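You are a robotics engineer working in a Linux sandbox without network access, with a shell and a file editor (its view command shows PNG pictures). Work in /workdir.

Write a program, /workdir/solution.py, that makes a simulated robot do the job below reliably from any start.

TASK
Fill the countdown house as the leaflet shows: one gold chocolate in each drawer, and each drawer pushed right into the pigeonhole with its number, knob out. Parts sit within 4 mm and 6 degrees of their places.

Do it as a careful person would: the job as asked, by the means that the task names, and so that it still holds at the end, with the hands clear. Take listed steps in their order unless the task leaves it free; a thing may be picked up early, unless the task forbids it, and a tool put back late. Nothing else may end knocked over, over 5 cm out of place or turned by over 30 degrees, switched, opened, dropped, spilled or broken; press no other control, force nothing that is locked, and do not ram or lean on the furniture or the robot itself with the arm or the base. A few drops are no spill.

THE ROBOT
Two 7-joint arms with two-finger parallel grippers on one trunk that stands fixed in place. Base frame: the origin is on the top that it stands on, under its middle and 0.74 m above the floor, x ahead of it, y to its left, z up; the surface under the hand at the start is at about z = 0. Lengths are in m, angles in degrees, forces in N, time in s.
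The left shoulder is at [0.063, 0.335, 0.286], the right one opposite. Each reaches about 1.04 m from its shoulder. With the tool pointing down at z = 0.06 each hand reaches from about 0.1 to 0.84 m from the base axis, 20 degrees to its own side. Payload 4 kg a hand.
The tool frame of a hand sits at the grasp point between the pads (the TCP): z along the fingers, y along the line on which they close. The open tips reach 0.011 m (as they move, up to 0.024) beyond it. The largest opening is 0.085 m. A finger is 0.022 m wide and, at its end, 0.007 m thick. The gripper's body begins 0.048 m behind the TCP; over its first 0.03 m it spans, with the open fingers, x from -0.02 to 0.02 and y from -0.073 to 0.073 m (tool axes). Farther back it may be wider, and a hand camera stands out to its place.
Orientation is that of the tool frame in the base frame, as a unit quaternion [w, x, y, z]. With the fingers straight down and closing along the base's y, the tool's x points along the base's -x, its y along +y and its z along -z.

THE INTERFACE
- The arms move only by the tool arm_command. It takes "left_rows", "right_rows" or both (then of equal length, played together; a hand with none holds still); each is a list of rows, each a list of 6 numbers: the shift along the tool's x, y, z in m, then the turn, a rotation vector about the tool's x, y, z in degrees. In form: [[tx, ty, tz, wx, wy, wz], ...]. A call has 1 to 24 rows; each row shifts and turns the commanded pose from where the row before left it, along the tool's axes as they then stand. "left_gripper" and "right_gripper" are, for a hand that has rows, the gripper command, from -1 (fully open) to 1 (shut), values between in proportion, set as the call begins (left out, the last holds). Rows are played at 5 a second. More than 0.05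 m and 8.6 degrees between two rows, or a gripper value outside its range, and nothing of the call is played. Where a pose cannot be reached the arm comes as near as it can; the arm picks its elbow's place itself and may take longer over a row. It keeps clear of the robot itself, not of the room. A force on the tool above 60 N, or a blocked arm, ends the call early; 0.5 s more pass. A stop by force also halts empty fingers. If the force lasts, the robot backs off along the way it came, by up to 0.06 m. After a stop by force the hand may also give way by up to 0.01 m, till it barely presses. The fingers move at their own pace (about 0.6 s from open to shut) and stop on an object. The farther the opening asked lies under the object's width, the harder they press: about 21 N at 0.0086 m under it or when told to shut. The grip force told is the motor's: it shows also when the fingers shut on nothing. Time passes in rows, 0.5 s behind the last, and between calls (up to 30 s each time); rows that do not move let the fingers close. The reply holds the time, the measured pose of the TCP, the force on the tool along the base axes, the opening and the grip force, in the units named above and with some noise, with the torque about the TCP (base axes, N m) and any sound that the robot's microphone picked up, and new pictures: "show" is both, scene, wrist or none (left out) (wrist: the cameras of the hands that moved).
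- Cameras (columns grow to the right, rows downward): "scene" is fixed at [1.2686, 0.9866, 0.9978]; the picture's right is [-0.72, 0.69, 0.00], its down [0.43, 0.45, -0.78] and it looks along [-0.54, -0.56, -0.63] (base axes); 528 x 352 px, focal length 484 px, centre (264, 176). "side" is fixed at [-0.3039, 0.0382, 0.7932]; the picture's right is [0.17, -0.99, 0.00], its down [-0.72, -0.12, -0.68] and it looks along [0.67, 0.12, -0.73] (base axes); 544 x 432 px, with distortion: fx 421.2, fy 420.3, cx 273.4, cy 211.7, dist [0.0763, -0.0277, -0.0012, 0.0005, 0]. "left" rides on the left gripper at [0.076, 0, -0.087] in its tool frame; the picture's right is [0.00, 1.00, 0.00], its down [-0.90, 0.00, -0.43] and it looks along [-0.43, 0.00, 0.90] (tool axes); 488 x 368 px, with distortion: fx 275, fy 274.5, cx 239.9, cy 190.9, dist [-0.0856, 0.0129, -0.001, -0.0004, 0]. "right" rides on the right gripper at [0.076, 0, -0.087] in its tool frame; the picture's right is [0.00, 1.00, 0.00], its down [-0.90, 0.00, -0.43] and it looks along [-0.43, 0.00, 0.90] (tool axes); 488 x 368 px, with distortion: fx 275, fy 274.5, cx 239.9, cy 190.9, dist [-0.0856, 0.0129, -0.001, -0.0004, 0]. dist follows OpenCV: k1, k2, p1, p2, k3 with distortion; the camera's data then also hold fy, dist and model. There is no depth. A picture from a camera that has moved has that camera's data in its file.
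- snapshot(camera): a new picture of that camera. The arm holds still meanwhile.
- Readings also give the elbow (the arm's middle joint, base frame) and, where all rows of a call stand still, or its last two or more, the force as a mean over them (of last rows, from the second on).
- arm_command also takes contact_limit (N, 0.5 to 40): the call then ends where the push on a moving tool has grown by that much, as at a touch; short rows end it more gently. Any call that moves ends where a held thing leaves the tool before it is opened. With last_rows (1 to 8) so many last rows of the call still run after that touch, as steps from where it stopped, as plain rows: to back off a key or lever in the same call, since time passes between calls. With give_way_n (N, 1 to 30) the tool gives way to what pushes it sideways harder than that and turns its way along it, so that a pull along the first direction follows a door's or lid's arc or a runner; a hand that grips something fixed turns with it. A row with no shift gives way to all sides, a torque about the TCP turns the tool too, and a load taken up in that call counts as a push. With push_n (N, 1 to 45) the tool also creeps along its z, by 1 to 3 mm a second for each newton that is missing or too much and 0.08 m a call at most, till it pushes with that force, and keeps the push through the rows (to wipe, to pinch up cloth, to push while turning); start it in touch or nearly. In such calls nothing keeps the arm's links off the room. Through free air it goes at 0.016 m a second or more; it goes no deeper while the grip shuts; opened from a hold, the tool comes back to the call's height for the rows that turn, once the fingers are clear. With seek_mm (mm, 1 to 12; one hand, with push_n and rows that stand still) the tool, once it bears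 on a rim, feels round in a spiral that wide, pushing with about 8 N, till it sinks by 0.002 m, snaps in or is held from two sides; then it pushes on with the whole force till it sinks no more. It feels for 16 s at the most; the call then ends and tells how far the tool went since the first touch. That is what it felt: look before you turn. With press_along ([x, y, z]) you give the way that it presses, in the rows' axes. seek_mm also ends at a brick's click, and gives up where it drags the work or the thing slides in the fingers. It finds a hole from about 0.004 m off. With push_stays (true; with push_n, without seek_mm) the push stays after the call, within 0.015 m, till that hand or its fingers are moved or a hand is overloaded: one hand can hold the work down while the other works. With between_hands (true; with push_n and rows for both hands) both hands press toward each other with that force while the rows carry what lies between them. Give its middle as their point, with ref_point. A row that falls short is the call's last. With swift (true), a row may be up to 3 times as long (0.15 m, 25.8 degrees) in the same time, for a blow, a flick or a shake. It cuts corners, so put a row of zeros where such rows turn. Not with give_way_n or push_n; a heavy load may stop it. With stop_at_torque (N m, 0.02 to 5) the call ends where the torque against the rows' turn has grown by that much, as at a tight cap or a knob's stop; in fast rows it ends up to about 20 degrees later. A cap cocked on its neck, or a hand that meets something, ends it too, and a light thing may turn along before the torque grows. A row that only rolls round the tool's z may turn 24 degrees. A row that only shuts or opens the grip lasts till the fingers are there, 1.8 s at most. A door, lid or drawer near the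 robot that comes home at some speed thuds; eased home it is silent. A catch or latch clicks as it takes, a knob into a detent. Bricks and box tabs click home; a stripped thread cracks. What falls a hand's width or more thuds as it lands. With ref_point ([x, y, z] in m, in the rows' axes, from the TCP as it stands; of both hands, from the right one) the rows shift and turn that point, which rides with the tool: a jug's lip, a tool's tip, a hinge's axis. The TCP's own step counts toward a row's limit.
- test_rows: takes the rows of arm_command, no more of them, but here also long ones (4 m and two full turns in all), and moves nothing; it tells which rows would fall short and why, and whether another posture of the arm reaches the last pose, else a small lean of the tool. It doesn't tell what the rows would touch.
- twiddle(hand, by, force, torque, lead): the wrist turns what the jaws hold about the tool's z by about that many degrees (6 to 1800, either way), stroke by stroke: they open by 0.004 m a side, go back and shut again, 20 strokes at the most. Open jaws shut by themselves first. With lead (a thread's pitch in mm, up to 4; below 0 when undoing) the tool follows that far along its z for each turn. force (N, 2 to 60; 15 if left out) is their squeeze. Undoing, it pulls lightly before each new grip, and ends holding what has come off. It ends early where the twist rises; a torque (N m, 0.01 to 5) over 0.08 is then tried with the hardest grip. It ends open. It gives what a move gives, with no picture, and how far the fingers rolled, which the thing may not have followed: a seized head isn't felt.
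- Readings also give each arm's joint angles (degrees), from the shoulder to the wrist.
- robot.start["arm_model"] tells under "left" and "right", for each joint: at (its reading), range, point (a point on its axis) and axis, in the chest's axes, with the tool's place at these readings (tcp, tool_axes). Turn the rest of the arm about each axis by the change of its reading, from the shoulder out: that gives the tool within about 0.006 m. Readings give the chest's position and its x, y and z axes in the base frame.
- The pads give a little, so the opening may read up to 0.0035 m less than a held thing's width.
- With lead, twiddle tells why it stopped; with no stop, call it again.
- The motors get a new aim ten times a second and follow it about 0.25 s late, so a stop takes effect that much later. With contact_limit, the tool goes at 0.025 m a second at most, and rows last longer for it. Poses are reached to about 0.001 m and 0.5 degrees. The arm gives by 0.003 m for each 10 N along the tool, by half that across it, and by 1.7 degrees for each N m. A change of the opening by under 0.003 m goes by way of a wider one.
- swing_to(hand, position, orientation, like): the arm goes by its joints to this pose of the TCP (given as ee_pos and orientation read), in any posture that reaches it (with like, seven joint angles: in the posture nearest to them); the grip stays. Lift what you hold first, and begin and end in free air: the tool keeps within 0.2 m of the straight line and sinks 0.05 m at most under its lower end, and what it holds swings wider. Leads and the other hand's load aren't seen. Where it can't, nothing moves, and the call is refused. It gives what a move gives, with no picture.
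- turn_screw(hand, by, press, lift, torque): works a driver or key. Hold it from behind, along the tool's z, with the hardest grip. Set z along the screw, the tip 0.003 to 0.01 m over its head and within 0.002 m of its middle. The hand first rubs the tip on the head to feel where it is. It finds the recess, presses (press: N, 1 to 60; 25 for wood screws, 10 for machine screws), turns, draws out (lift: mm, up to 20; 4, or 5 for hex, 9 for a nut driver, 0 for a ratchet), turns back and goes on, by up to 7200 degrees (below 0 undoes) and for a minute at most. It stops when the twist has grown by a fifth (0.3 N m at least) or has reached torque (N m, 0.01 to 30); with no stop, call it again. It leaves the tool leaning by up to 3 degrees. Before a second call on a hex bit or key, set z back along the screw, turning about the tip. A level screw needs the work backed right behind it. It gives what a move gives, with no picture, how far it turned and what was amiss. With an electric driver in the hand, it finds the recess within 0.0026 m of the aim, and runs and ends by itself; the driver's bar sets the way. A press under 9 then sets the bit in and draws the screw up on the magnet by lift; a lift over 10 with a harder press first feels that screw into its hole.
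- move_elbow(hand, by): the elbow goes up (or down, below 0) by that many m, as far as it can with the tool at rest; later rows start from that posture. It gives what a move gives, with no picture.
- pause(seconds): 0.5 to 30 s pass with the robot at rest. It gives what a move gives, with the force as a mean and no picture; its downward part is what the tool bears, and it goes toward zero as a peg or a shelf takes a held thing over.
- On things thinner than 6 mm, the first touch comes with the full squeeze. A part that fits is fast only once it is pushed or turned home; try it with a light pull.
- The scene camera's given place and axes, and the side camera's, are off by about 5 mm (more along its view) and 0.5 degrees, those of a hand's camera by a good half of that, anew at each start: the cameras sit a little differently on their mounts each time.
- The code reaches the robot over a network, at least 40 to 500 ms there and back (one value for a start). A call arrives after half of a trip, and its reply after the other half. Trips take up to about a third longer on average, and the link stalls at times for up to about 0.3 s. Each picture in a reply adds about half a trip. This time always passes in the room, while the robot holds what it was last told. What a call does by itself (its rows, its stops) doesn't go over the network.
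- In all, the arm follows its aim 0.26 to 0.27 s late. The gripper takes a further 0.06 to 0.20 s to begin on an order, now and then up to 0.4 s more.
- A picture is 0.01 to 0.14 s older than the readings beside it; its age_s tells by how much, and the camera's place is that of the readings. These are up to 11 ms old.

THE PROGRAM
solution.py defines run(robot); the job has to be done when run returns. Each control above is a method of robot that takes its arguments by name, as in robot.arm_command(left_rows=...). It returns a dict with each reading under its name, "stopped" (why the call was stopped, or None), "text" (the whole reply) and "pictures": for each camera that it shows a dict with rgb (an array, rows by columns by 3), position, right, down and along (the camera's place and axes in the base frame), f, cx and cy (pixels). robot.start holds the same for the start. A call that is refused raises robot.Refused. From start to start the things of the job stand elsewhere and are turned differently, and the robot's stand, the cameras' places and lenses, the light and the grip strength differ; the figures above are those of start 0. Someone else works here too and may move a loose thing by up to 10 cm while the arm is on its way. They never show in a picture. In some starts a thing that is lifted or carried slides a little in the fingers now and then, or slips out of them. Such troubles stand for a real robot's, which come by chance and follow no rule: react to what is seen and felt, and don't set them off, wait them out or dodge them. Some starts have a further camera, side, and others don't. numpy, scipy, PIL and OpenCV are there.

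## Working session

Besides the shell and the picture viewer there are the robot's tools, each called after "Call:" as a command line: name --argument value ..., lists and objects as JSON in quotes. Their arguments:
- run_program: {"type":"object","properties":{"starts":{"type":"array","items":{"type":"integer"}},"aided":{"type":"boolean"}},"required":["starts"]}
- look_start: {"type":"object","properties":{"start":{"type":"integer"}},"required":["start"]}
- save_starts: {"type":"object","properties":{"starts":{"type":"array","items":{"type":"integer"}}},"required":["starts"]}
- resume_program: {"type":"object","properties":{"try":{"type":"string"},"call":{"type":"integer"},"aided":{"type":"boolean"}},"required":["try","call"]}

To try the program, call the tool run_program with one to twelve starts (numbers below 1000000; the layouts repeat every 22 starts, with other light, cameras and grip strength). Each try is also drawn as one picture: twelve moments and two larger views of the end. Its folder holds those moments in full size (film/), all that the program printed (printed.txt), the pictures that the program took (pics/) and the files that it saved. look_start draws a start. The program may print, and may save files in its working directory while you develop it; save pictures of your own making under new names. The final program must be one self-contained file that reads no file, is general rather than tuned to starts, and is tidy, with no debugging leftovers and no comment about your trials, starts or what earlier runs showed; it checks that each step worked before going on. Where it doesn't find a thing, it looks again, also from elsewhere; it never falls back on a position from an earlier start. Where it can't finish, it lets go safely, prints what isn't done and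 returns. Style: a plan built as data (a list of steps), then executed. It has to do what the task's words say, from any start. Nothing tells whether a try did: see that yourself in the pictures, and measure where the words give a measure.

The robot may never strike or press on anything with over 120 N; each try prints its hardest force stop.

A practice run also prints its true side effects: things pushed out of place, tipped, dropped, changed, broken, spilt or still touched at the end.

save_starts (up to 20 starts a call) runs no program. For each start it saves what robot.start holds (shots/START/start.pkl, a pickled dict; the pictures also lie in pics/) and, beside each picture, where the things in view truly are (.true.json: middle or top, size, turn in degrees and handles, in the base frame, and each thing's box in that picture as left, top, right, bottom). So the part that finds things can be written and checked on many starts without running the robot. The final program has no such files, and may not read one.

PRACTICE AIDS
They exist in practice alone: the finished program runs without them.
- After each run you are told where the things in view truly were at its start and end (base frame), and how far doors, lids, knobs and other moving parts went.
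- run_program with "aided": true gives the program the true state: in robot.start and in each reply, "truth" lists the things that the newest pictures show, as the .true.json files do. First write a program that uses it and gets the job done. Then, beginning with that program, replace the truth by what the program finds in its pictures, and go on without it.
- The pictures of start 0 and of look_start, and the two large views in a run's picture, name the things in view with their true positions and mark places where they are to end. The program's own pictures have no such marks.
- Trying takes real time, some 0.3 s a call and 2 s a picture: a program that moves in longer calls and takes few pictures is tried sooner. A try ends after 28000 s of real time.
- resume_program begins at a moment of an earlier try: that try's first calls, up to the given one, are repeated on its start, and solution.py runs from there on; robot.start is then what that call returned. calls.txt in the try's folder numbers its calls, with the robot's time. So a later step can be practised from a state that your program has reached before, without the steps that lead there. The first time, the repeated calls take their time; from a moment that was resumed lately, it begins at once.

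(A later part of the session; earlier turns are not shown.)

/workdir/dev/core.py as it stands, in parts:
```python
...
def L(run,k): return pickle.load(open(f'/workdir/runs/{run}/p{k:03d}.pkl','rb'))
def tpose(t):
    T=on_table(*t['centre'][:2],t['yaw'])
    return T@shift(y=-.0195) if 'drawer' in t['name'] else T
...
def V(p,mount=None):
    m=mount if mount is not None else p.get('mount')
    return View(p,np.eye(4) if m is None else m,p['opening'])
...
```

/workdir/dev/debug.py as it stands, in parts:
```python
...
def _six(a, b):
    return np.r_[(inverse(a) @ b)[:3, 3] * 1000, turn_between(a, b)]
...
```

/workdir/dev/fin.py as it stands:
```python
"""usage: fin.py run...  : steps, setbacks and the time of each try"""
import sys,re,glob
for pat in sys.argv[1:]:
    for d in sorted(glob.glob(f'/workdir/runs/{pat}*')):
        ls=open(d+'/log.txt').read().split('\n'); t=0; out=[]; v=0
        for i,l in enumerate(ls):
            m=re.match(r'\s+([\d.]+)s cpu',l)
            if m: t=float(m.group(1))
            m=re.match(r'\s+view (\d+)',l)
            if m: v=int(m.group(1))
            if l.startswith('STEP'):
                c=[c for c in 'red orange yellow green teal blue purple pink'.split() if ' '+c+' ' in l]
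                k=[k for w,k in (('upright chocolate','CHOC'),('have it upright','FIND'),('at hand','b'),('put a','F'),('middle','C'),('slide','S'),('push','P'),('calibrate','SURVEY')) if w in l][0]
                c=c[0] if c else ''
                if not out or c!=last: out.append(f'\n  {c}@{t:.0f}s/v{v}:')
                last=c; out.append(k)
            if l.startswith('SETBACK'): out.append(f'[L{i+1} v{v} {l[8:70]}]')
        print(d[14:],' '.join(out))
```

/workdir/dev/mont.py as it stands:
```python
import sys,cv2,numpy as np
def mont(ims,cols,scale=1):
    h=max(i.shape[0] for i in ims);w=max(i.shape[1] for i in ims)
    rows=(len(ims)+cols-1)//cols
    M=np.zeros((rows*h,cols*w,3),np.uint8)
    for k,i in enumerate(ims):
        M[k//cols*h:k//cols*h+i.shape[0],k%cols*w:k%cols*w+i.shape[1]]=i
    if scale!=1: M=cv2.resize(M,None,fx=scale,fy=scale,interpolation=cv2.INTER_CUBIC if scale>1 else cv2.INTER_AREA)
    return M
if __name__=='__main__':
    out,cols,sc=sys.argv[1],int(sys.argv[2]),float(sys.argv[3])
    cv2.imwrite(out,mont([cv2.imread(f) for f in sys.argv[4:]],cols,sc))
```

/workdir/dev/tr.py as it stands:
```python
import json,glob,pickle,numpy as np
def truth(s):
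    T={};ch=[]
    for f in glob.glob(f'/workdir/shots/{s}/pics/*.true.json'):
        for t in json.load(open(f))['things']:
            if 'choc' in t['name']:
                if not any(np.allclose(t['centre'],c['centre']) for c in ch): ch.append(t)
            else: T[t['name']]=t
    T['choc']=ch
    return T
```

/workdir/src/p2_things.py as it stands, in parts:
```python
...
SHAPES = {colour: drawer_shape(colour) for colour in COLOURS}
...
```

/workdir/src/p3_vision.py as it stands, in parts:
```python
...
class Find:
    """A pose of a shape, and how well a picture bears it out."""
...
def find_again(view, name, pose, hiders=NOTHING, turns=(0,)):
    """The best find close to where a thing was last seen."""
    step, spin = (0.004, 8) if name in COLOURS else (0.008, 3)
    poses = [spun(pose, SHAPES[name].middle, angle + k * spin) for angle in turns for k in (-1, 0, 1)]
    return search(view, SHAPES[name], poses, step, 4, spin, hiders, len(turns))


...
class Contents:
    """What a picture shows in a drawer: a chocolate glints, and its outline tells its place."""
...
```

Call:
run_program --starts '[22,38,5,8,10,11]' --aided true

```text
start 22: the program ran to its end; ended at 1493 s after 485 calls; force stops 0; side effects: none; picture: runs/018_start22/film.png
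truly, at the start (base frame, m): countdown house middle [0.389, 0.072, 0.109], turned -180.0 degrees; red little drawer middle [0.726, 0.199, 0.021], turned -177.0 degrees; gold chocolate middle [0.165, 0.187, 0.015], turned 169.0 degrees; orange little drawer middle [0.635, 0.337, 0.021], turned 175.0 degrees; gold chocolate middle [0.112, 0.197, 0.015], turned -151.0 degrees; yellow little drawer middle [0.448, 0.273, 0.021], turned 168.0 degrees; gold chocolate middle [0.059, 0.207, 0.015], turned -111.0 degrees; green little drawer middle [0.835, 0.338, 0.021], turned -145.0 degrees; gold chocolate middle [0.006, 0.217, 0.015], turned -71.0 degrees; teal little drawer middle [0.533, 0.32, 0.021], turned 180.0 degrees; gold chocolate middle [0.155, 0.132, 0.015], turned -31.0 degrees; blue little drawer middle [0.645, 0.202, 0.021], turned 167.0 degrees; gold chocolate middle [0.102, 0.142, 0.015], turned 9.0 degrees; purple little drawer middle [0.72, 0.341, 0.021], turned -174.0 degrees; gold chocolate middle [0.049, 0.152, 0.015], turned 49.0 degrees; pink little drawer middle [0.869, 0.182, 0.021], turned 166.0 degrees
truly, at the end (base frame, m): countdown house middle [0.389, 0.072, 0.109], turned 180.0 degrees; red little drawer middle [0.476, 0.103, 0.107], turned -180.0 degrees; gold chocolate middle [0.475, 0.094, 0.101], turned 170.0 degrees; orange little drawer middle [0.418, 0.103, 0.107], turned 180.0 degrees; gold chocolate middle [0.302, 0.097, 0.101], turned 173.0 degrees; yellow little drawer middle [0.36, 0.103, 0.107], turned -180.0 degrees; gold chocolate middle [0.476, 0.094, 0.051], turned 134.0 degrees; green little drawer middle [0.301, 0.103, 0.107], turned 180.0 degrees; gold chocolate middle [0.006, 0.218, 0.015], turned -71.0 degrees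; teal little drawer middle [0.476, 0.103, 0.057], turned 180.0 degrees; gold chocolate middle [0.419, 0.094, 0.101], turned -28.0 degrees; blue little drawer middle [0.418, 0.103, 0.057], turned 180.0 degrees; gold chocolate middle [0.417, 0.094, 0.051], turned 47.0 degrees; purple little drawer middle [0.359, 0.103, 0.057], turned -180.0 degrees; gold chocolate middle [0.359, 0.093, 0.101], turned 62.0 degrees; pink little drawer middle [0.869, 0.182, 0.021], turned 166.0 degrees
eft hand): the held thing left the tool
Setback in the step to have the chocolate in the middle of the purple drawer: no hand can reach into the purple drawer
Setback in the step to have the chocolate in the middle of the purple drawer: no hand can reach into the purple drawer
Setback in the step to have the chocolate in the middle of the purple drawer: no hand can reach into the purple drawer
Setback in the step to have the chocolate in the middle of the purple drawer: no hand can reach into the purple drawer
Setback in the step to have the chocolate in the middle of the purple drawer: no hand can reach into the purple drawer
Setback in the step to have the chocolate in the middle of the purple drawer: no hand can reach into the purple drawer
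Setback in the step to have the chocolate in the middle of the purple drawer: no hand can reach into the purple drawer
Setback in the step to have the chocolate in the middle of the purple drawer: no hand can reach into the purple drawer
Setback in the step to have the pink drawer at hand: the pink drawer can't be fetched
Setback in the step to have the pink drawer at hand: the pink drawer can't be fetched
Setback in the step to have the pink drawer at hand: the pink drawer can't be fetched
Setback in the step to have the pink drawer at hand: the pink drawer can't be fetched
Setback in the step to have the pink drawer at hand: the pink drawer can't be fetched
Setback in the step to have the pink drawer at hand: the pink drawer can't be fetched
Setback in the step to have the pink drawer at hand: the pink drawer can't be fetched
Setback in the step to have the pink drawer at hand: the pink drawer can't be fetched
Setback in the step to have the pink drawer at hand: the pink drawer can't be fetched
Setback in the step to have the pink drawer at hand: the pink drawer can't be fetched
Setback in the step to have the pink drawer at hand: the pink drawer can't be fetched
Setback in the step to have the pink drawer at hand: the pink drawer can't be fetched
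Setback in the step to have the pink drawer at hand: the pink drawer can't be fetched
Setback in the step to have the pink drawer at hand: the pink drawer can't be fetched
Not done: have the chocolate in the middle of the purple drawer
Not done: have the pink drawer at hand
Not done: put a chocolate into the pink drawer
Not done: have the chocolate in the middle of the pink drawer
Not done: slide the pink drawer into its pigeonhole
Not done: push the pink drawer right in

start 38: the program ran to its end; ended at 2513 s after 474 calls; force stops 0; side effects: none; picture: runs/018_start38/film.png
truly, at the start (base frame, m): countdown house middle [0.363, 0.083, 0.109], turned -173.0 degrees; red little drawer middle [0.731, 0.127, 0.021], turned 164.0 degrees; gold chocolate middle [0.132, 0.195, 0.015], turned 176.0 degrees; orange little drawer middle [0.624, 0.322, 0.021], turned 179.0 degrees; gold chocolate middle [0.078, 0.199, 0.015], turned -144.0 degrees; yellow little drawer middle [0.446, 0.306, 0.021], turned -156.0 degrees; gold chocolate middle [0.024, 0.204, 0.015], turned -104.0 degrees; green little drawer middle [0.825, 0.354, 0.021], turned 161.0 degrees; gold chocolate middle [-0.029, 0.208, 0.015], turned -64.0 degrees; teal little drawer middle [0.549, 0.238, 0.021], turned 170.0 degrees; gold chocolate middle [0.128, 0.14, 0.015], turned -24.0 degrees; blue little drawer middle [0.639, 0.15, 0.021], turned -170.0 degrees; gold chocolate middle [0.074, 0.144, 0.015], turned 16.0 degrees; purple little drawer middle [0.753, 0.237, 0.021], turned -179.0 degrees; gold chocolate middle [0.02, 0.148, 0.015], turned 56.0 degrees; pink little drawer middle [0.848, 0.199, 0.021], turned -155.0 degrees
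truly, at the end (base frame, m): countdown house middle [0.363, 0.083, 0.109], turned -173.0 degrees; red little drawer middle [0.447, 0.124, 0.107], turned -173.0 degrees; gold chocolate middle [0.449, 0.114, 0.101], turned 177.0 degrees; orange little drawer middle [0.307, 0.329, 0.021], turned -174.0 degrees; gold chocolate middle [0.078, 0.2, 0.015], turned -144.0 degrees; yellow little drawer middle [0.446, 0.306, 0.021], turned -156.0 degrees; gold chocolate middle [0.024, 0.204, 0.015], turned -104.0 degrees; green little drawer middle [0.825, 0.354, 0.021], turned 161.0 degrees; gold chocolate middle [-0.029, 0.209, 0.015], turned -61.0 degrees; teal little drawer middle [0.549, 0.238, 0.021], turned 170.0 degrees; gold chocolate middle [0.306, 0.32, 0.015], turned -21.0 degrees; blue little drawer middle [0.639, 0.15, 0.021], turned -170.0 degrees; gold chocolate middle [0.074, 0.144, 0.015], turned 16.0 degrees; purple little drawer middle [0.753, 0.237, 0.021], turned -179.0 degrees; gold chocolate middle [0.02, 0.147, 0.015], turned 55.0 degrees; pink little drawer middle [0.848, 0.199, 0.021], turned -155.0 degrees
n the step to have the pink drawer at hand: the right hand fell short
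Setback in the step to have the pink drawer at hand: the right hand fell short
Setback in the step to have the pink drawer at hand: the right hand fell short
Setback in the step to have the pink drawer at hand: the right hand fell short
Setback in the step to have the pink drawer at hand: the right hand fell short
Setback in the step to have the pink drawer at hand: the right hand fell short
Setback in the step to have the pink drawer at hand: the right hand fell short
Setback in the step to have the pink drawer at hand: the right hand fell short
Setback in the step to have the pink drawer at hand: the right hand fell short
Setback in the step to have the pink drawer at hand: the right hand fell short
Setback in the step to have the pink drawer at hand: the right hand fell short
Setback in the step to have the pink drawer at hand: the right hand fell short
Not done: slide the orange drawer into its pigeonhole
Not done: push the orange drawer right in
Not done: have the yellow drawer at hand
Not done: put a chocolate into the yellow drawer
Not done: have the chocolate in the middle of the yellow drawer
Not done: slide the yellow drawer into its pigeonhole
Not done: push the yellow drawer right in
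Not done: have the green drawer at hand
Not done: put a chocolate into the green drawer
Not done: have the chocolate in the middle of the green drawer
Not done: slide the green drawer into its pigeonhole
Not done: push the green drawer right in
Not done: have the teal drawer at hand
Not done: put a chocolate into the teal drawer
Not done: have the chocolate in the middle of the teal drawer
Not done: slide the teal drawer into its pigeonhole
Not done: push the teal drawer right in
Not done: have the blue drawer at hand
Not done: put a chocolate into the blue drawer
Not done: have the chocolate in the middle of the blue drawer
Not done: slide the blue drawer into its pigeonhole
Not done: push the blue drawer right in
Not done: have the purple drawer at hand
Not done: put a chocolate into the purple drawer
Not done: have the chocolate in the middle of the purple drawer
Not done: slide the purple drawer into its pigeonhole
Not done: push the purple drawer right in
Not done: have the pink drawer at hand
Not done: put a chocolate into the pink drawer
Not done: have the chocolate in the middle of the pink drawer
Not done: slide the pink drawer into its pigeonhole
Not done: push the pink drawer right in

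start 5: the program crashed; ended at 278 s after 88 calls; force stops 0; side effects: none; picture: runs/018_start5/film.png
truly, at the start (base frame, m): countdown house middle [0.222, -0.132, 0.109], turned 153.0 degrees; red little drawer middle [0.508, -0.397, 0.021], turned 160.0 degrees; gold chocolate middle [0.376, 0.104, 0.015], turned 141.0 degrees; orange little drawer middle [0.641, -0.131, 0.021], turned 128.0 degrees; gold chocolate middle [0.334, 0.139, 0.015], turned -179.0 degrees; yellow little drawer middle [0.436, -0.199, 0.021], turned 161.0 degrees; gold chocolate middle [0.292, 0.173, 0.015], turned -139.0 degrees; green little drawer middle [0.751, -0.269, 0.021], turned 128.0 degrees; gold chocolate middle [0.25, 0.207, 0.015], turned -99.0 degrees; teal little drawer middle [0.507, -0.007, 0.021], turned 146.0 degrees; gold chocolate middle [0.34, 0.061, 0.015], turned -59.0 degrees; blue little drawer middle [0.546, -0.211, 0.021], turned 138.0 degrees; gold chocolate middle [0.299, 0.095, 0.015], turned -19.0 degrees; purple little drawer middle [0.597, -0.313, 0.021], turned 117.0 degrees; gold chocolate middle [0.257, 0.129, 0.015], turned 21.0 degrees; pink little drawer middle [0.655, -0.421, 0.021], turned 112.0 degrees
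truly, at the end (base frame, m): countdown house middle [0.222, -0.132, 0.109], turned 153.0 degrees; red little drawer middle [0.313, -0.143, 0.107], turned 153.0 degrees; gold chocolate middle [0.376, 0.104, 0.015], turned 141.0 degrees; orange little drawer middle [0.641, -0.131, 0.021], turned 128.0 degrees; gold chocolate middle [0.334, 0.139, 0.015], turned -179.0 degrees; yellow little drawer middle [0.436, -0.199, 0.021], turned 161.0 degrees; gold chocolate middle [0.292, 0.173, 0.015], turned -139.0 degrees; green little drawer middle [0.751, -0.269, 0.021], turned 128.0 degrees; gold chocolate middle [0.25, 0.207, 0.015], turned -99.0 degrees; teal little drawer middle [0.507, -0.007, 0.021], turned 146.0 degrees; gold chocolate middle [0.309, -0.151, 0.101], turned -59.0 degrees; blue little drawer middle [0.546, -0.211, 0.021], turned 138.0 degrees; gold chocolate middle [0.299, 0.095, 0.015], turned -19.0 degrees; purple little drawer middle [0.597, -0.313, 0.021], turned 117.0 degrees; gold chocolate middle [0.257, 0.129, 0.015], turned 21.0 degrees; pink little drawer middle [0.655, -0.421, 0.021], turned 112.0 degrees
Traceback (most recent call last):
  File "solution.py", line 2032, in run
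    step.act(job, *step.subject)
    ~~~~~~~~^^^^^^^^^^^^^^^^^^^^
  File "solution.py", line 1890, in centre
    hand, grip, way, posture = self.planned(lambda: self.plan_centring(colour),
                               ~~~~~~~~~~~~^^^^^^^^^^^^^^^^^^^^^^^^^^^^^^^^^^^^
  File "solution.py", line 1430, in planned
    if (result := plan()) is not None:
                  ~~~~^^
  File "solution.py", line 1890, in <lambda>
    hand, grip, way, posture = self.planned(lambda: self.plan_centring(colour),
                                                    ~~~~~~~~~~~~~~~~~~^^^^^^^^
  File "solution.py", line 1509, in plan_centring
    place, offset = self.world.poses[colour] @ CHOCOLATE_PLACE, self.world.off_centre(colour)
                    ~~~~~~~~~~~~~~~~^^^^^^^^
KeyError: 'red'

start 8: the program ran to its end; ended at 1172 s after 489 calls; force stops 0; side effects: none; picture: runs/018_start8/film.png
truly, at the start (base frame, m): countdown house middle [0.25, -0.147, 0.109], turned 144.0 degrees; red little drawer middle [0.596, -0.301, 0.021], turned 169.0 degrees; gold chocolate middle [0.301, 0.081, 0.015], turned 124.0 degrees; orange little drawer middle [0.636, -0.14, 0.021], turned 141.0 degrees; gold chocolate middle [0.271, 0.126, 0.015], turned 164.0 degrees; yellow little drawer middle [0.479, -0.04, 0.021], turned 124.0 degrees; gold chocolate middle [0.241, 0.171, 0.015], turned -156.0 degrees; green little drawer middle [0.728, -0.261, 0.021], turned 130.0 degrees; gold chocolate middle [0.211, 0.216, 0.015], turned -116.0 degrees; teal little drawer middle [0.412, -0.115, 0.021], turned 143.0 degrees; gold chocolate middle [0.254, 0.05, 0.015], turned -76.0 degrees; blue little drawer middle [0.484, -0.227, 0.021], turned 130.0 degrees;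 gold chocolate middle [0.225, 0.095, 0.015], turned -36.0 degrees; purple little drawer middle [0.672, -0.207, 0.021], turned 137.0 degrees; gold chocolate middle [0.195, 0.14, 0.015], turned 4.0 degrees; pink little drawer middle [0.685, -0.411, 0.021], turned 103.0 degrees
truly, at the end (base frame, m): countdown house middle [0.249, -0.147, 0.109], turned 144.0 degrees; red little drawer middle [0.337, -0.172, 0.107], turned 144.0 degrees; gold chocolate middle [0.331, -0.177, 0.101], turned 154.0 degrees; orange little drawer middle [0.292, -0.139, 0.107], turned 144.0 degrees; gold chocolate middle [0.238, -0.112, 0.101], turned 130.0 degrees; yellow little drawer middle [0.244, -0.104, 0.107], turned 144.0 degrees; gold chocolate middle [0.33, -0.178, 0.051], turned -155.0 degrees; green little drawer middle [0.198, -0.07, 0.107], turned 144.0 degrees; gold chocolate middle [0.24, -0.111, 0.051], turned -117.0 degrees; teal little drawer middle [0.337, -0.172, 0.057], turned 144.0 degrees; gold chocolate middle [0.284, -0.146, 0.101], turned -79.0 degrees; blue little drawer middle [0.29, -0.138, 0.057], turned 144.0 degrees; gold chocolate middle [0.19, -0.076, 0.101], turned -36.0 degrees; purple little drawer middle [0.244, -0.104, 0.057], turned 144.0 degrees; gold chocolate middle [0.284, -0.145, 0.051], turned 6.0 degrees; pink little drawer middle [0.196, -0.07, 0.057], turned 144.0 degrees

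start 10: the program crashed; ended at 595 s after 208 calls; force stops 0; side effects: none; picture: runs/018_start10/film.png
truly, at the start (base frame, m): countdown house middle [0.211, -0.152, 0.109], turned 157.0 degrees; red little drawer middle [0.588, -0.297, 0.021], turned 115.0 degrees; gold chocolate middle [0.357, 0.036, 0.015], turned 119.0 degrees; orange little drawer middle [0.619, -0.121, 0.021], turned 138.0 degrees; gold chocolate middle [0.331, 0.083, 0.015], turned 159.0 degrees; yellow little drawer middle [0.438, -0.329, 0.021], turned 110.0 degrees; gold chocolate middle [0.305, 0.131, 0.015], turned -161.0 degrees; green little drawer middle [0.76, -0.277, 0.021], turned 131.0 degrees; gold chocolate middle [0.279, 0.178, 0.015], turned -121.0 degrees; teal little drawer middle [0.507, -0.103, 0.021], turned 155.0 degrees; gold chocolate middle [0.308, 0.009, 0.015], turned -81.0 degrees; blue little drawer middle [0.517, -0.244, 0.021], turned 118.0 degrees; gold chocolate middle [0.282, 0.056, 0.015], turned -41.0 degrees; purple little drawer middle [0.66, -0.185, 0.021], turned 135.0 degrees; gold chocolate middle [0.256, 0.104, 0.015], turned -1.0 degrees; pink little drawer middle [0.573, -0.435, 0.021], turned 166.0 degrees
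truly, at the end (base frame, m): countdown house middle [0.211, -0.152, 0.109], turned 157.0 degrees; red little drawer middle [0.303, -0.157, 0.107], turned 158.0 degrees; orange little drawer middle [0.251, -0.135, 0.107], turned 157.0 degrees; gold chocolate middle [0.331, 0.083, 0.015], turned 159.0 degrees; yellow little drawer middle [0.202, -0.101, 0.107], turned 156.0 degrees; gold chocolate middle [0.305, 0.131, 0.015], turned -161.0 degrees; green little drawer middle [0.76, -0.277, 0.021], turned 131.0 degrees; gold chocolate middle [0.279, 0.178, 0.015], turned -121.0 degrees; teal little drawer middle [0.507, -0.103, 0.021], turned 155.0 degrees; blue little drawer middle [0.517, -0.244, 0.021], turned 118.0 degrees; gold chocolate middle [0.282, 0.056, 0.015], turned -41.0 degrees; purple little drawer middle [0.66, -0.185, 0.021], turned 135.0 degrees; gold chocolate middle [0.198, -0.109, 0.101], turned 1.0 degrees; pink little drawer middle [0.573, -0.435, 0.021], turned 166.0 degrees; gold chocolate middle [0.23, 0.151, 0.015], turned 39.0 degrees; white sweet tray middle [0.294, 0.094, 0.005], turned 119.0 degrees
Setback in the step to have the orange drawer at hand: orange is no longer where it was
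Setback in the step to push the orange drawer right in: the house is no longer where it was
Traceback (most recent call last):
  File "solution.py", line 2032, in run
    step.act(job, *step.subject)
    ~~~~~~~~^^^^^^^^^^^^^^^^^^^^
  File "solution.py", line 1890, in centre
    hand, grip, way, posture = self.planned(lambda: self.plan_centring(colour),
                               ~~~~~~~~~~~~^^^^^^^^^^^^^^^^^^^^^^^^^^^^^^^^^^^^
  File "solution.py", line 1430, in planned
    if (result := plan()) is not None:
                  ~~~~^^
  File "solution.py", line 1890, in <lambda>
    hand, grip, way, posture = self.planned(lambda: self.plan_centring(colour),
                                                    ~~~~~~~~~~~~~~~~~~^^^^^^^^
  File "solution.py", line 1509, in plan_centring
    place, offset = self.world.poses[colour] @ CHOCOLATE_PLACE, self.world.off_centre(colour)
                    ~~~~~~~~~~~~~~~~^^^^^^^^
KeyError: 'yellow'

start 11: the program ran to its end; ended at 1221 s after 511 calls; force stops 0; side effects: none; picture: runs/018_start11/film.png
truly, at the start (base frame, m): countdown house middle [0.235, -0.214, 0.109], turned 109.0 degrees; red little drawer middle [0.369, -0.525, 0.021], turned 90.0 degrees; gold chocolate middle [0.458, -0.1, 0.015], turned 94.0 degrees; orange little drawer middle [0.549, -0.442, 0.021], turned 95.0 degrees; gold chocolate middle [0.454, -0.046, 0.015], turned 134.0 degrees; yellow little drawer middle [0.423, -0.333, 0.021], turned 108.0 degrees; gold chocolate middle [0.451, 0.008, 0.015], turned 174.0 degrees; green little drawer middle [0.53, -0.625, 0.021], turned 107.0 degrees; gold chocolate middle [0.447, 0.062, 0.015], turned -146.0 degrees; teal little drawer middle [0.533, -0.338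, 0.021], turned 74.0 degrees; gold chocolate middle [0.402, -0.104, 0.015], turned -106.0 degrees; blue little drawer middle [0.373, -0.42, 0.021], turned 99.0 degrees; gold chocolate middle [0.398, -0.05, 0.015], turned -66.0 degrees; purple little drawer middle [0.512, -0.542, 0.021], turned 80.0 degrees; gold chocolate middle [0.395, 0.004, 0.015], turned -26.0 degrees; pink little drawer middle [0.375, -0.61, 0.021], turned 125.0 degrees
truly, at the end (base frame, m): countdown house middle [0.235, -0.214, 0.109], turned 109.0 degrees; red little drawer middle [0.292, -0.287, 0.107], turned 109.0 degrees; orange little drawer middle [0.273, -0.231, 0.107], turned 109.0 degrees; yellow little drawer middle [0.255, -0.178, 0.107], turned 109.0 degrees; green little drawer middle [0.236, -0.122, 0.107], turned 109.0 degrees; gold chocolate middle [0.227, -0.126, 0.051], turned -147.0 degrees; teal little drawer middle [0.292, -0.288, 0.057], turned 109.0 degrees; blue little drawer middle [0.273, -0.232, 0.057], turned 109.0 degrees; purple little drawer middle [0.255, -0.178, 0.057], turned 109.0 degrees; pink little drawer middle [0.236, -0.123, 0.057], turned 109.0 degrees
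Setback in the step to push the yellow drawer right in: the house is no longer where it was
Setback in the step to slide the pink drawer into its pigeonhole: the house is no longer where it was
```

```bash
cd /workdir && python dev/fin.py 018 | cut -c1-420
```

```text
018_start10 
  @0s/v0: SURVEY 
  red@139s/v8: b b F S 
  orange@279s/v20: b [L142 v21 orange is no longer where it was] b b F S P [L232 v33 the house is no longer where it was] 
  @438s/v34: SURVEY 
  orange@438s/v35: P 
  yellow@464s/v37: b b F S C
018_start11 
  @0s/v0: SURVEY 
  red@124s/v8: b b F S P 
  orange@259s/v22: b b F S P 
  yellow@376s/v35: b b F S P [L353 v46 the house is no longer where it was] 
  @499s/v47: SURVEY 
  yellow@499s/v48: P 
  green@537s/v50: b b F S P 
  teal@659s/v63: b b F S P 
  blue@775s/v75: b b F S 
  purple@887s/v85: b b F S P 
  pink@1012s/v97: b b F S [L861 v109 the house is no longer where it was] 
  @1140s/v111: SURVEY 
  pink@1140s/v112: S P
018_start22 
  @0s/v0: SURVEY 
  red@139s/v8: b b F S P 
  orange@299s/v21: b b F [L176 v24 the right hand fell short] F [L183 v25 the right hand fell short] F S 
  yellow@476s/v34: b F S P 
  green@608s/v43: b b b F C S P [L481 v61 the green drawer still stands out] P 
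  teal@816s/v64: b b F C S P 
  blue@1005s/v78: b b F S 
  purple@1122s/v88: b b F S [L770 v95 stopped in row 8 (left hand): the held thing left the tool] b C [L778 v96 no hand can reach into the purple drawer] C [L783 v97 no hand can reach into the purple drawer] C [L786 v98 no hand can reach into the purple drawer] C [L789 v99 no hand can reach into the purple drawer] C [L792 v100 no hand can reach into the purple drawer] C [L795 v101 no hand can reach into the purple dr
  pink@1287s/v109: b [L844 v109 the pink drawer can't be fetched] b [L849 v110 the pink drawer can't be fetched] b [L852 v111 the pink drawer can't be fetched] b [L855 v112 the pink drawer can't be fetched] b [L858 v113 the pink drawer can't be fetched] b [L861 v114 the pink drawer can't be fetched] b [L864 v115 the pink drawer can't be fetched] b [L867 v116 the pink drawer can't be fetched] b [L870 v117 the pink dra
018_start38 
  @0s/v0: SURVEY 
  red@138s/v8: b [L51 v9 red is no longer where it was] b b F [L102 v16 no chocolate is seen in the red drawer] FIND [L113 v21 red is no longer where it was] F [L135 v24 the fingers met the rim of the red drawer] F [L166 v28 the fingers met the rim of the red drawer] F [L197 v32 the fingers met the rim of the red drawer] F [L228 v36 the fingers met the rim of the red drawer] F [L252 v40 the red drawer isn't as it was
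  orange@952s/v73: b b F S [L470 v79 the right hand fell short] S [L476 v79 the right hand fell short] S [L482 v79 the right hand fell short] S [L488 v79 the right hand fell short] S [L494 v79 the right hand fell short] S [L500 v79 the right hand fell short] S [L506 v79 the right hand fell short] S [L512 v79 the right hand fell short] 
  yellow@1050s/v79: b [L516 v79 the yellow drawer can't be fetched] b [L520 v79 the yellow drawer can't be fetched] b [L524 v79 the yellow drawer can't be fetched] b [L528 v79 the yellow drawer can't be fetched] b [L532 v79 the yellow drawer can't be fetched] b [L536 v79 the yellow drawer can't be fetched] b [L540 v79 the yellow drawer can't be fetched] b [L544 v79 the yellow drawer can't be fetched] b [L548 v79 the 
  green@1222s/v79: b [L574 v79 the right hand fell short] b [L580 v79 the right hand fell short] b [L586 v79 the right hand fell short] b [L592 v79 the right hand fell short] b [L598 v79 the right hand fell short] b [L604 v79 the right hand fell short] b [L610 v79 the right hand fell short] b [L616 v79 the right hand fell short] b [L622 v79 the right hand fell short] b [L628 v79 the right hand fell short] b [L634 v79
  teal@1522s/v79: b [L658 v79 the right hand fell short] b [L664 v79 the right hand fell short] b [L670 v79 the right hand fell short] b [L676 v79 the right hand fell short] b [L682 v79 the right hand fell short] b [L688 v79 the right hand fell short] b [L694 v79 the right hand fell short] b [L700 v79 the right hand fell short] b [L706 v79 the right hand fell short] b [L712 v79 the right hand fell short] b [L718 v79 
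  blue@1724s/v79: b [L742 v79 the right hand fell short] b [L748 v79 the right hand fell short] b [L754 v79 the right hand fell short] b [L760 v79 the right hand fell short] b [L766 v79 the right hand fell short] b [L772 v79 the right hand fell short] b [L778 v79 the right hand fell short] b [L784 v79 the right hand fell short] b [L790 v79 the right hand fell short] b [L796 v79 the right hand fell short] b [L802 v79 
  purple@1916s/v79: b [L826 v79 the right hand fell short] b [L832 v79 the right hand fell short] b [L838 v79 the right hand fell short] b [L844 v79 the right hand fell short] b [L850 v79 the right hand fell short] b [L856 v79 the right hand fell short] b [L862 v79 the right hand fell short] b [L868 v79 the right hand fell short] b [L874 v79 the right hand fell short] b [L880 v79 the right hand fell short] b [L886 v7
  pink@2218s/v79: b [L910 v79 the right hand fell short] b [L916 v79 the right hand fell short] b [L922 v79 the right hand fell short] b [L928 v79 the right hand fell short] b [L934 v79 the right hand fell short] b [L940 v79 the right hand fell short] b [L946 v79 the right hand fell short] b [L952 v79 the right hand fell short] b [L958 v79 the right hand fell short] b [L964 v79 the right hand fell short] b [L970 v79 
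018_start5 
  @0s/v0: SURVEY 
  red@138s/v8: b b F S C
018_start8 
  @0s/v0: SURVEY 
  red@130s/v8: b b F C C C S P 
  orange@307s/v26: b b F S 
  yellow@419s/v36: b b F S 
  green@543s/v46: b b F S 
  teal@656s/v58: b F C C S 
  blue@768s/v69: b b F S P 
  purple@897s/v83: b b F C S 
  pink@1032s/v95: b b F S P
```

```bash
cd /workdir && sed -n 452,476p runs/018_start38/log.txt | cut -c1-210; echo; sed -n 165,190p runs/018_start22/log.txt | cut -c1-210
```

```text
    1017.4s cpu 843 right 4 [307.8 322.9  85.1] [ 69.  68.  -2.  32.   2.  80. 116.]  open 22.1 7N [0.3, 0.2, 0.3]  
          err [ 0.7  0.6 -0.1  0.1 -0.1  0.3] 
    1018.8s cpu 843 right 3 [308.6 323.6  79.5] [ 68.  68.  -3.  32.   2.  80. 117.]  open 22.1 6N [-0.2, -0.7, -0.4]  
          err [-0.1  1.2  0.5 -0.2  0.3 -0.2] 
    1022.0s cpu 843 right 12 [308.5 321.3  42.7] [ 69.  70.  -0.  36.   0.  75. 118.]  open 22.1 6N [0.4, 0.2, -0.7]  
          err [ 0.2 -1.1 -1.7  0.2  0.  -0.2] 2
release [  0.2   1.2   8.2  -0.   -0.3 174.5]
    1023.4s cpu 843 right 2 [309.5 320.6  42.8] [ 69.  69.  -0.  36.   0.  75. 117.]  open 25.2 0N [0.9, -0.3, -0.9]  
    1024.8s cpu 843 right 3 [309.4 320.7  44.7] [ 69.  69.  -0.  36.   0.  75. 117.]  open 25.2 0N [-0.3, -0.2, 0.2]  
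          err [0.1 0.1 0.1 0.  0.  0. ] 
    1026.2s cpu 843 right 2 [309.4 320.7  44.6] [ 69.  69.  -0.  36.   0.  75. 117.]  open 22.7 0N [0.2, 0.1, 0.7]  
    1028.8s cpu 843 right 9 [362.2 328.8  84.9] [ 65.  78.  -0.   7.   0.  95. 121.]  open 22.7 0N [-1.2, 0.1, -1.3]  
          err [1.  0.3 0.1 0.2 0.  0.1] 
  view 79 right
filled [ 2.  28.   3.5]
STEP slide the orange drawer into its pigeonhole
    1030.8s cpu 844 right 11 [361.6 328.2  86.1] [ 65.  78.  -0.   9.   0.  94. 121.]  open 22.7 0N [0.1, -0.8, 0.4]  
          err [-89.4 151.2 253.9   0.2   0.    0. ] 
SETBACK the right hand fell short
    1032.0s cpu 844 right 11 [361.6 328.2  86.2] [ 65.  78.  -0.   9.   0.  94. 121.]  open 22.7 0N [0.1, 0.0, -0.9]  
          err [-89.6 151.1 253.8   0.1   0.    0. ] 
STEP slide the orange drawer into its pigeonhole
    1033.3s cpu 844 right 11 [361.6 328.2  86.2] [ 65.  78.  -0.   9.   0.  94. 121.]  open 22.7 0N [-0.7, -0.1, 0.5]  
          err [-89.4 151.2 253.8   0.1   0.    0. ] 
SETBACK the right hand fell short

          err [ 1.3  0.8 -2.   0.1  0.2  0. ] 2
    337.2s cpu 59 left 2 [360.9 294.1  40.8] [  8.  30.   2. 133.  -2.  16.  86.]  open 57.6 0N [-0.1, -0.7, -0.2]  
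    339.3s cpu 59 left 6 [361.  295.4 101.8] [  8.  20.   2. 130.  -1.  31.  85.]  open 57.6 0N [-0.6, -0.2, 0.1]  
          err [-1.3 -0.6  1.  -0.5 -0.2  0. ] 
  view 24 left
STEP have the orange drawer at hand
STEP put a chocolate into the orange drawer
    360.4s cpu 77 left 9 [361.7 293.7 341.6] [  8.  -1.   1. 101.   0.  80.  84.]  open 57.6 0N [0.3, -0.4, -0.3]  
          err [ 0.8 -0.7 -1.6  0.2 -0.1 -0. ] 
    373.5s cpu 77 right 9 [ 46.4 198.4 241.2] [  79.   36.  -28.   73.   22.   77. -109.]  open 39.8 0N [0.2, -0.1, -0.6]  
          err [  -8.5   -0.2 -153.3    0.    -8.6    0.2] 
SETBACK the right hand fell short
    375.7s cpu 77 right 6 [ 17.3 197.  340.1] [  79.   34.  -32.   58.   17.   92. -107.]  open 39.8 0N [0.0, 0.0, -0.2]  
          err [ 0.   1.7 -0.1  0.1  0.1 -0.3] 
  view 25 right
STEP put a chocolate into the orange drawer
    386.8s cpu 85 right 9 [ 45.3 198.9 243.4] [  79.   36.  -28.   72.   22.   78. -109.]  open 39.8 0N [0.0, -0.8, 0.0]  
          err [  -9.1   -0.7 -155.7   -0.1   -8.6   -0.1] 
SETBACK the right hand fell short
    388.9s cpu 85 right 6 [ 15.7 197.5 339.4] [  80.   34.  -30.   58.   16.   91. -106.]  open 39.8 0N [0.1, 0.1, 0.1]  
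          err [-0.5  2.2  0.6  0.2  0.1  0.1] 
  view 26 right
STEP put a chocolate into the orange drawer
    403.5s cpu 94 right 9 [135.  132.4  94.3] [ 94.  36.   7. 101.  14.  44. -99.]  open 39.8 0N [-0.6, 0.3, 0.0]  
          err [-0.3  0.3  0.1  0.1 -0.4  0. ] 
  view 27 right
```

View /workdir/runs/018_start38/film.png

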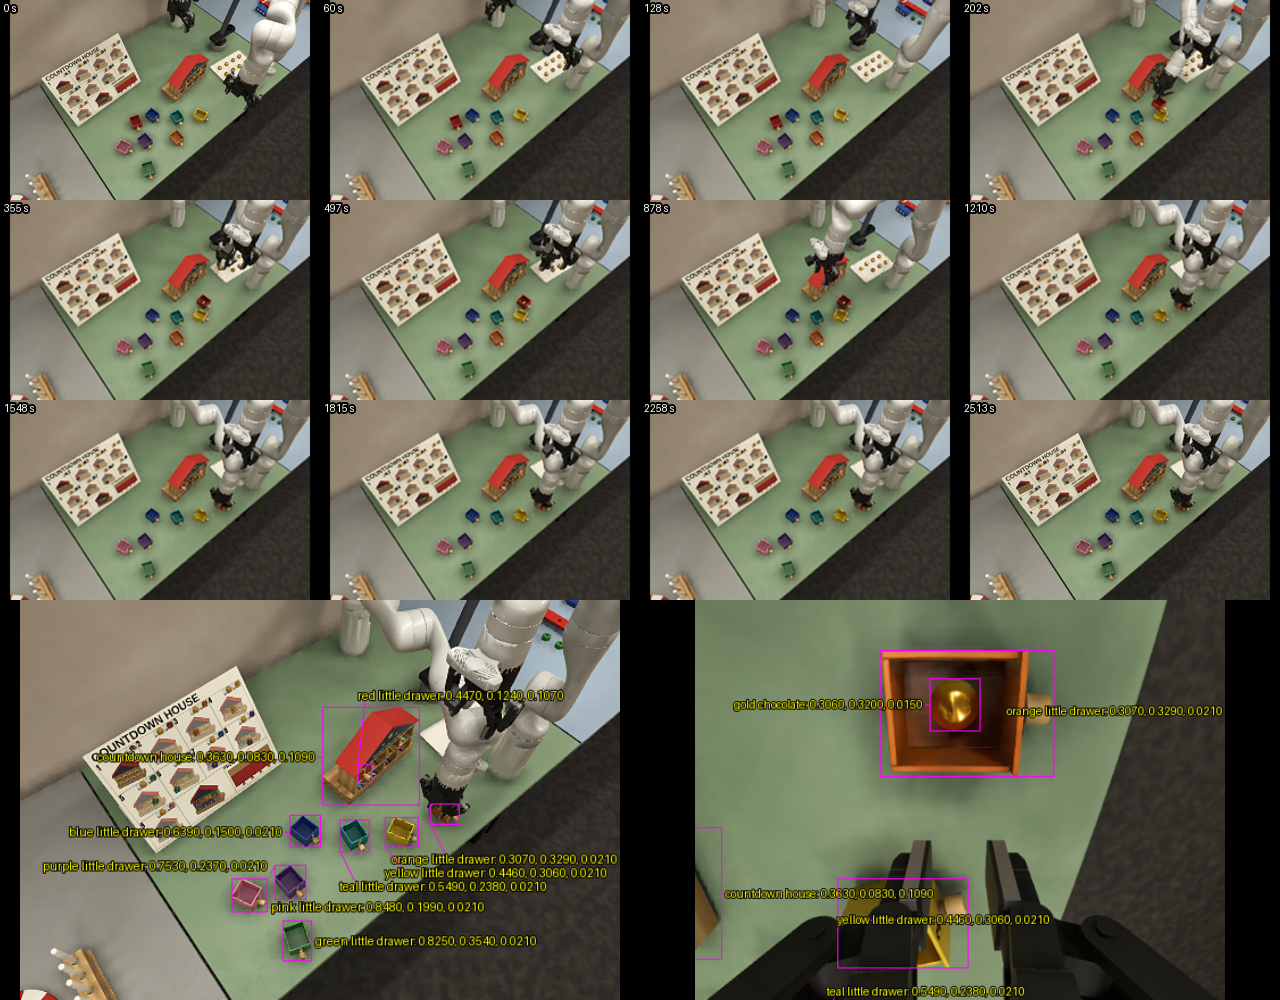

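```bash
cd /workdir && sed -n 44,137p runs/018_start38/log.txt | grep -v "  err" | cut -c1-190; cat dev/sh2.py
```

```text
  view 8 left
STEP have the red drawer at hand
    151.2s cpu 21 left 7 [560.8 361.2 339.6] [-2. 26.  2. 66. -1. 87.  1.]  open 85.2 0N [-1.0, -0.7, 0.4]  
    159.2s cpu 21 left 9 [724.2 116.6 102.7] [18. 66.  1. 31. -1. 82. 88.]  open 61.2 0N [0.1, 0.2, -0.1]  
  view 9 left
SETBACK red is no longer where it was
    163.7s cpu 22 left 10 [585.  162.6 340.6] [18. 34.  1. 53. -1. 93. 88.]  open 61.2 0N [0.0, -1.1, 0.4]  
  view 10 left
STEP have the red drawer at hand
    189.9s cpu 32 right 12 [748.4  72.2  97.1] [ 44.  68.  13.  38.  18.  57. 115.]  open 14.0 0N [-0.3, 0.0, -0.5]  
  view 11 right
    194.6s cpu 33 right 4 [782.5  66.2  46.7] [ 41.  76.  12.  28.  17.  57. 118.]  open 14.0 0N [0.3, -0.8, -0.7]  
    196.2s cpu 33 right 2 [782.5  66.2  47.1] [ 41.  76.  12.  28.  17.  57. 118.]  open 2.7 27N [0.0, 0.0, 0.0]  
    201.8s cpu 33 right 24 [418.7 228.7  97.2] [79. 51. 17. 78. 26. 40. 98.]  open 2.7 27N [0.5, -0.5, -0.4]  
  view 12 right
    205.2s cpu 33 right 9 [359.9 220.   55.3] [87. 53. 20. 85. 27. 35. 89.]  open 2.7 27N [0.5, 0.2, -0.8]  
    207.5s cpu 33 right 9 [364.2 220.5  46.8] [87. 54. 20. 85. 27. 34. 88.]  open 2.7 26N [0.4, -0.8, 0.3] stopped in row 8 (right hand): the force on the tool changed by as much as was aske
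    209.1s cpu 33 right 2 [364.1 220.5  46.8] [87. 54. 20. 85. 27. 34. 88.]  open 10.6 0N [0.7, 0.2, 0.5]  
    211.2s cpu 33 right 6 [330.7 215.1  98.5] [90. 48. 19. 87. 28. 40. 88.]  open 10.6 0N [-0.4, 0.1, -0.5]  
  view 13 right
STEP have the red drawer at hand
STEP put a chocolate into the red drawer
    234.5s cpu 53 right 11 [163.7 200.9 339.5] [ 79.  33.   1.  56.  -0.  92. 108.]  open 10.6 0N [-0.6, 0.0, 0.3]  
    247.8s cpu 53 right 9 [110.1 195.4  93.5] [ 98.  42.   9.  89.  11.  48. -92.]  open 40.0 0N [0.4, 0.6, -0.5]  
  view 14 right
    252.1s cpu 53 right 4 [125.3 195.6  35.7] [ 96.  47.   9.  91.  11.  41. -92.]  open 40.0 0N [0.0, -0.5, 0.7]  
    253.5s cpu 53 right 2 [125.2 195.8  35.9] [ 96.  47.   9.  91.  11.  41. -92.]  open 22.6 6N [0.2, -0.3, 0.3]  
    256.9s cpu 53 right 13 [315.1 241.6  82.8] [ 74.  51.   5.  72.  12.  52. -72.]  open 22.6 6N [-0.8, -0.4, 0.2]  
  view 15 right
held [ 0.2  0.7  1.2  0.  -0.  -0. ] 1.0 0.5277777777777778 0.72727275
    259.3s cpu 53 right 4 [365.9 247.3  83.8] [ 69.  54.   4.  65.  11.  55. -66.]  open 22.6 7N [-1.1, 0.5, -0.3]  
    260.7s cpu 53 right 3 [369.4 246.5  80.3] [ 69.  54.   4.  66.  11.  54. -66.]  open 22.6 6N [-0.6, 0.0, 0.1]  
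    264.0s cpu 53 right 12 [370.4 247.7  39.9] [ 70.  57.   5.  66.  12.  50. -68.]  open 22.6 6N [-0.3, 0.1, -0.2]  
release [ -2.3  -0.1   6.1   0.8  -0.2 173.6]
    265.4s cpu 53 right 2 [370.4 247.7  40.3] [ 70.  57.   5.  66.  12.  50. -68.]  open 24.8 0N [-0.6, -0.8, -0.4]  
    266.8s cpu 53 right 3 [370.4 247.6  41.2] [ 70.  57.   5.  66.  12.  50. -68.]  open 25.3 0N [0.4, -0.5, -0.8]  
    268.2s cpu 53 right 2 [370.5 247.6  41.2] [ 70.  57.   5.  66.  12.  50. -68.]  open 21.7 0N [0.0, 0.9, -0.4]  
    270.8s cpu 53 right 9 [312.8 241.5  84.9] [ 75.  50.   5.  72.  11.  52. -72.]  open 21.7 0N [0.1, 0.1, -0.2]  
  view 16 right
filled [0. 0. 0.]
SETBACK no chocolate is seen in the red drawer
    274.5s cpu 54 right 10 [227.3 194.1 340.8] [ 71.  34.  -2.  53.   1.  93. -66.]  open 21.7 0N [0.3, 0.0, 0.3]  
  view 17 right
STEP find the red drawer and have it upright
  view 18 right
  view 19 right
  view 20 left
    299.0s cpu 58 left 10 [370.7 308.   92.9] [-36.  36.  -6. 126. -45.  48. -25.]  open 63.1 0N [0.6, 0.0, 0.7]  
  view 21 left
SETBACK red is no longer where it was
    304.2s cpu 59 left 11 [354.6 506.1 340.3] [-25.   4.   7.  96.  -1.  80. -62.]  open 63.1 0N [0.8, -0.3, 0.3]  
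  view 22 left
STEP put a chocolate into the red drawer
    325.5s cpu 68 right 9 [108.5 133.2  95.4] [ 98.  36.   7. 102.  15.  43. -97.]  open 40.1 0N [0.5, 0.4, 0.7]  
  view 23 right
    329.9s cpu 68 right 4 [119.4 141.3  33.2] [ 97.  43.   8. 103.  16.  34. -98.]  open 40.1 0N [1.3, -0.1, -0.5]  
    331.4s cpu 68 right 2 [119.3 141.3  33.3] [ 97.  43.   8. 103.  16.  34. -98.]  open 22.6 8N [0.4, -0.5, -0.6]  
    336.1s cpu 68 right 19 [312.4 242.5  82.6] [ 75.  51.   5.  72.  11.  53. -72.]  open 22.6 9N [-0.3, 0.4, 0.2]  
  view 24 right
held [1.6 0.9 3.4 0.  0.  0. ] 1.0 0.5 0.8
    338.4s cpu 69 right 4 [366.4 249.5  85.5] [ 70.  54.   4.  65.  11.  55. -66.]  open 22.6 9N [0.9, 0.0, 0.0]  
    339.9s cpu 69 right 3 [367.8 246.2  79.8] [ 70.  54.   4.  66.  11.  54. -66.]  open 22.6 9N [-0.1, -0.6, -0.2]  
    342.3s cpu 69 right 12 [367.6 247.   54.2] [ 70.  56.   4.  66.  11.  52. -67.]  open 22.6 8N [0.8, 0.4, 1.4] stopped in row 8 (right hand): the force on the tool changed by as much as w
release [ -0.1   0.7  20.4   0.2  -0.4 173.5]
SETBACK the fingers met the rim of the red drawer
    348.0s cpu 69 right 24 [198.  181.4 135.5] [ 86.  37.   6.  90.  12.  50. -82.]  open 22.6 8N [0.3, 0.5, -0.8]  
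    350.8s cpu 69 right 10 [119.8 141.   54.4] [ 97.  40.   8. 103.  15.  36. -96.]  open 22.6 8N [-0.5, 0.9, -1.5]  
# sh2.py cols scale run:k ... : raw pictures, with the true things printed
exec(open('/workdir/dev/core.py').read())
ims=[]
for a in sys.argv[3:]:
    run,k=a.split(':');run=run.replace('_','_start');p=L(run,int(k));im=np.asarray(p['rgb'])[...,::-1].copy();cv2.putText(im,a,(6,18),0,0.55,(0,255,255),1);ims.append(im)
cv2.imwrite('/workdir/dev/a.png',mont(ims,int(sys.argv[1]),float(sys.argv[2])))
```

```bash
cd /workdir/dev && python sh2.py 3 0.9 018_38:16 018_38:24 018_38:21 018_22:96 018_11:46 018_10:33 && cat > t22.py <<'EOF'
from core import *
for run,k,c in [('018_start38',16,'red'),('018_start38',24,'red'),('018_start38',15,'red')]:
    p=L(run,k);v=V(p);t=[t for t in p['truth'] if t['name'].startswith(c)]
    w=p['world']['poses']
    T=tpose(t[0]);print(run,k,t[0]['centre'],t[0]['yaw'],'known',_six(T,w[c]) if c in w else None, p['world']['blur'].get(c))
    for nm,P in (('true',T),('known',w.get(c))):
        if P is None: continue
        f=Find(v,SHAPES[c],P);g=find_again(v,c,P);C=Contents(v,g.pose)
        print('  ',nm,'find %.2f %.2f %.2f'%(f.support,f.share,f.paint),'again %.2f %.2f %.2f'%(g.support,g.share,g.paint),_six(T,g.pose),'cont share %.2f glint %.2f outline %.2f'%(C.share,C.glint,C.outline))
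EOF
python t22.py
```

```text
Traceback (most recent call last):
  File "/workdir/dev/t22.py", line 5, in <module>
    T=tpose(t[0]);print(run,k,t[0]['centre'],t[0]['yaw'],'known',_six(T,w[c]) if c in w else None, p['world']['blur'].get(c))
                                                                 ^^^^
NameError: name '_six' is not defined
```

View /workdir/dev/a.png

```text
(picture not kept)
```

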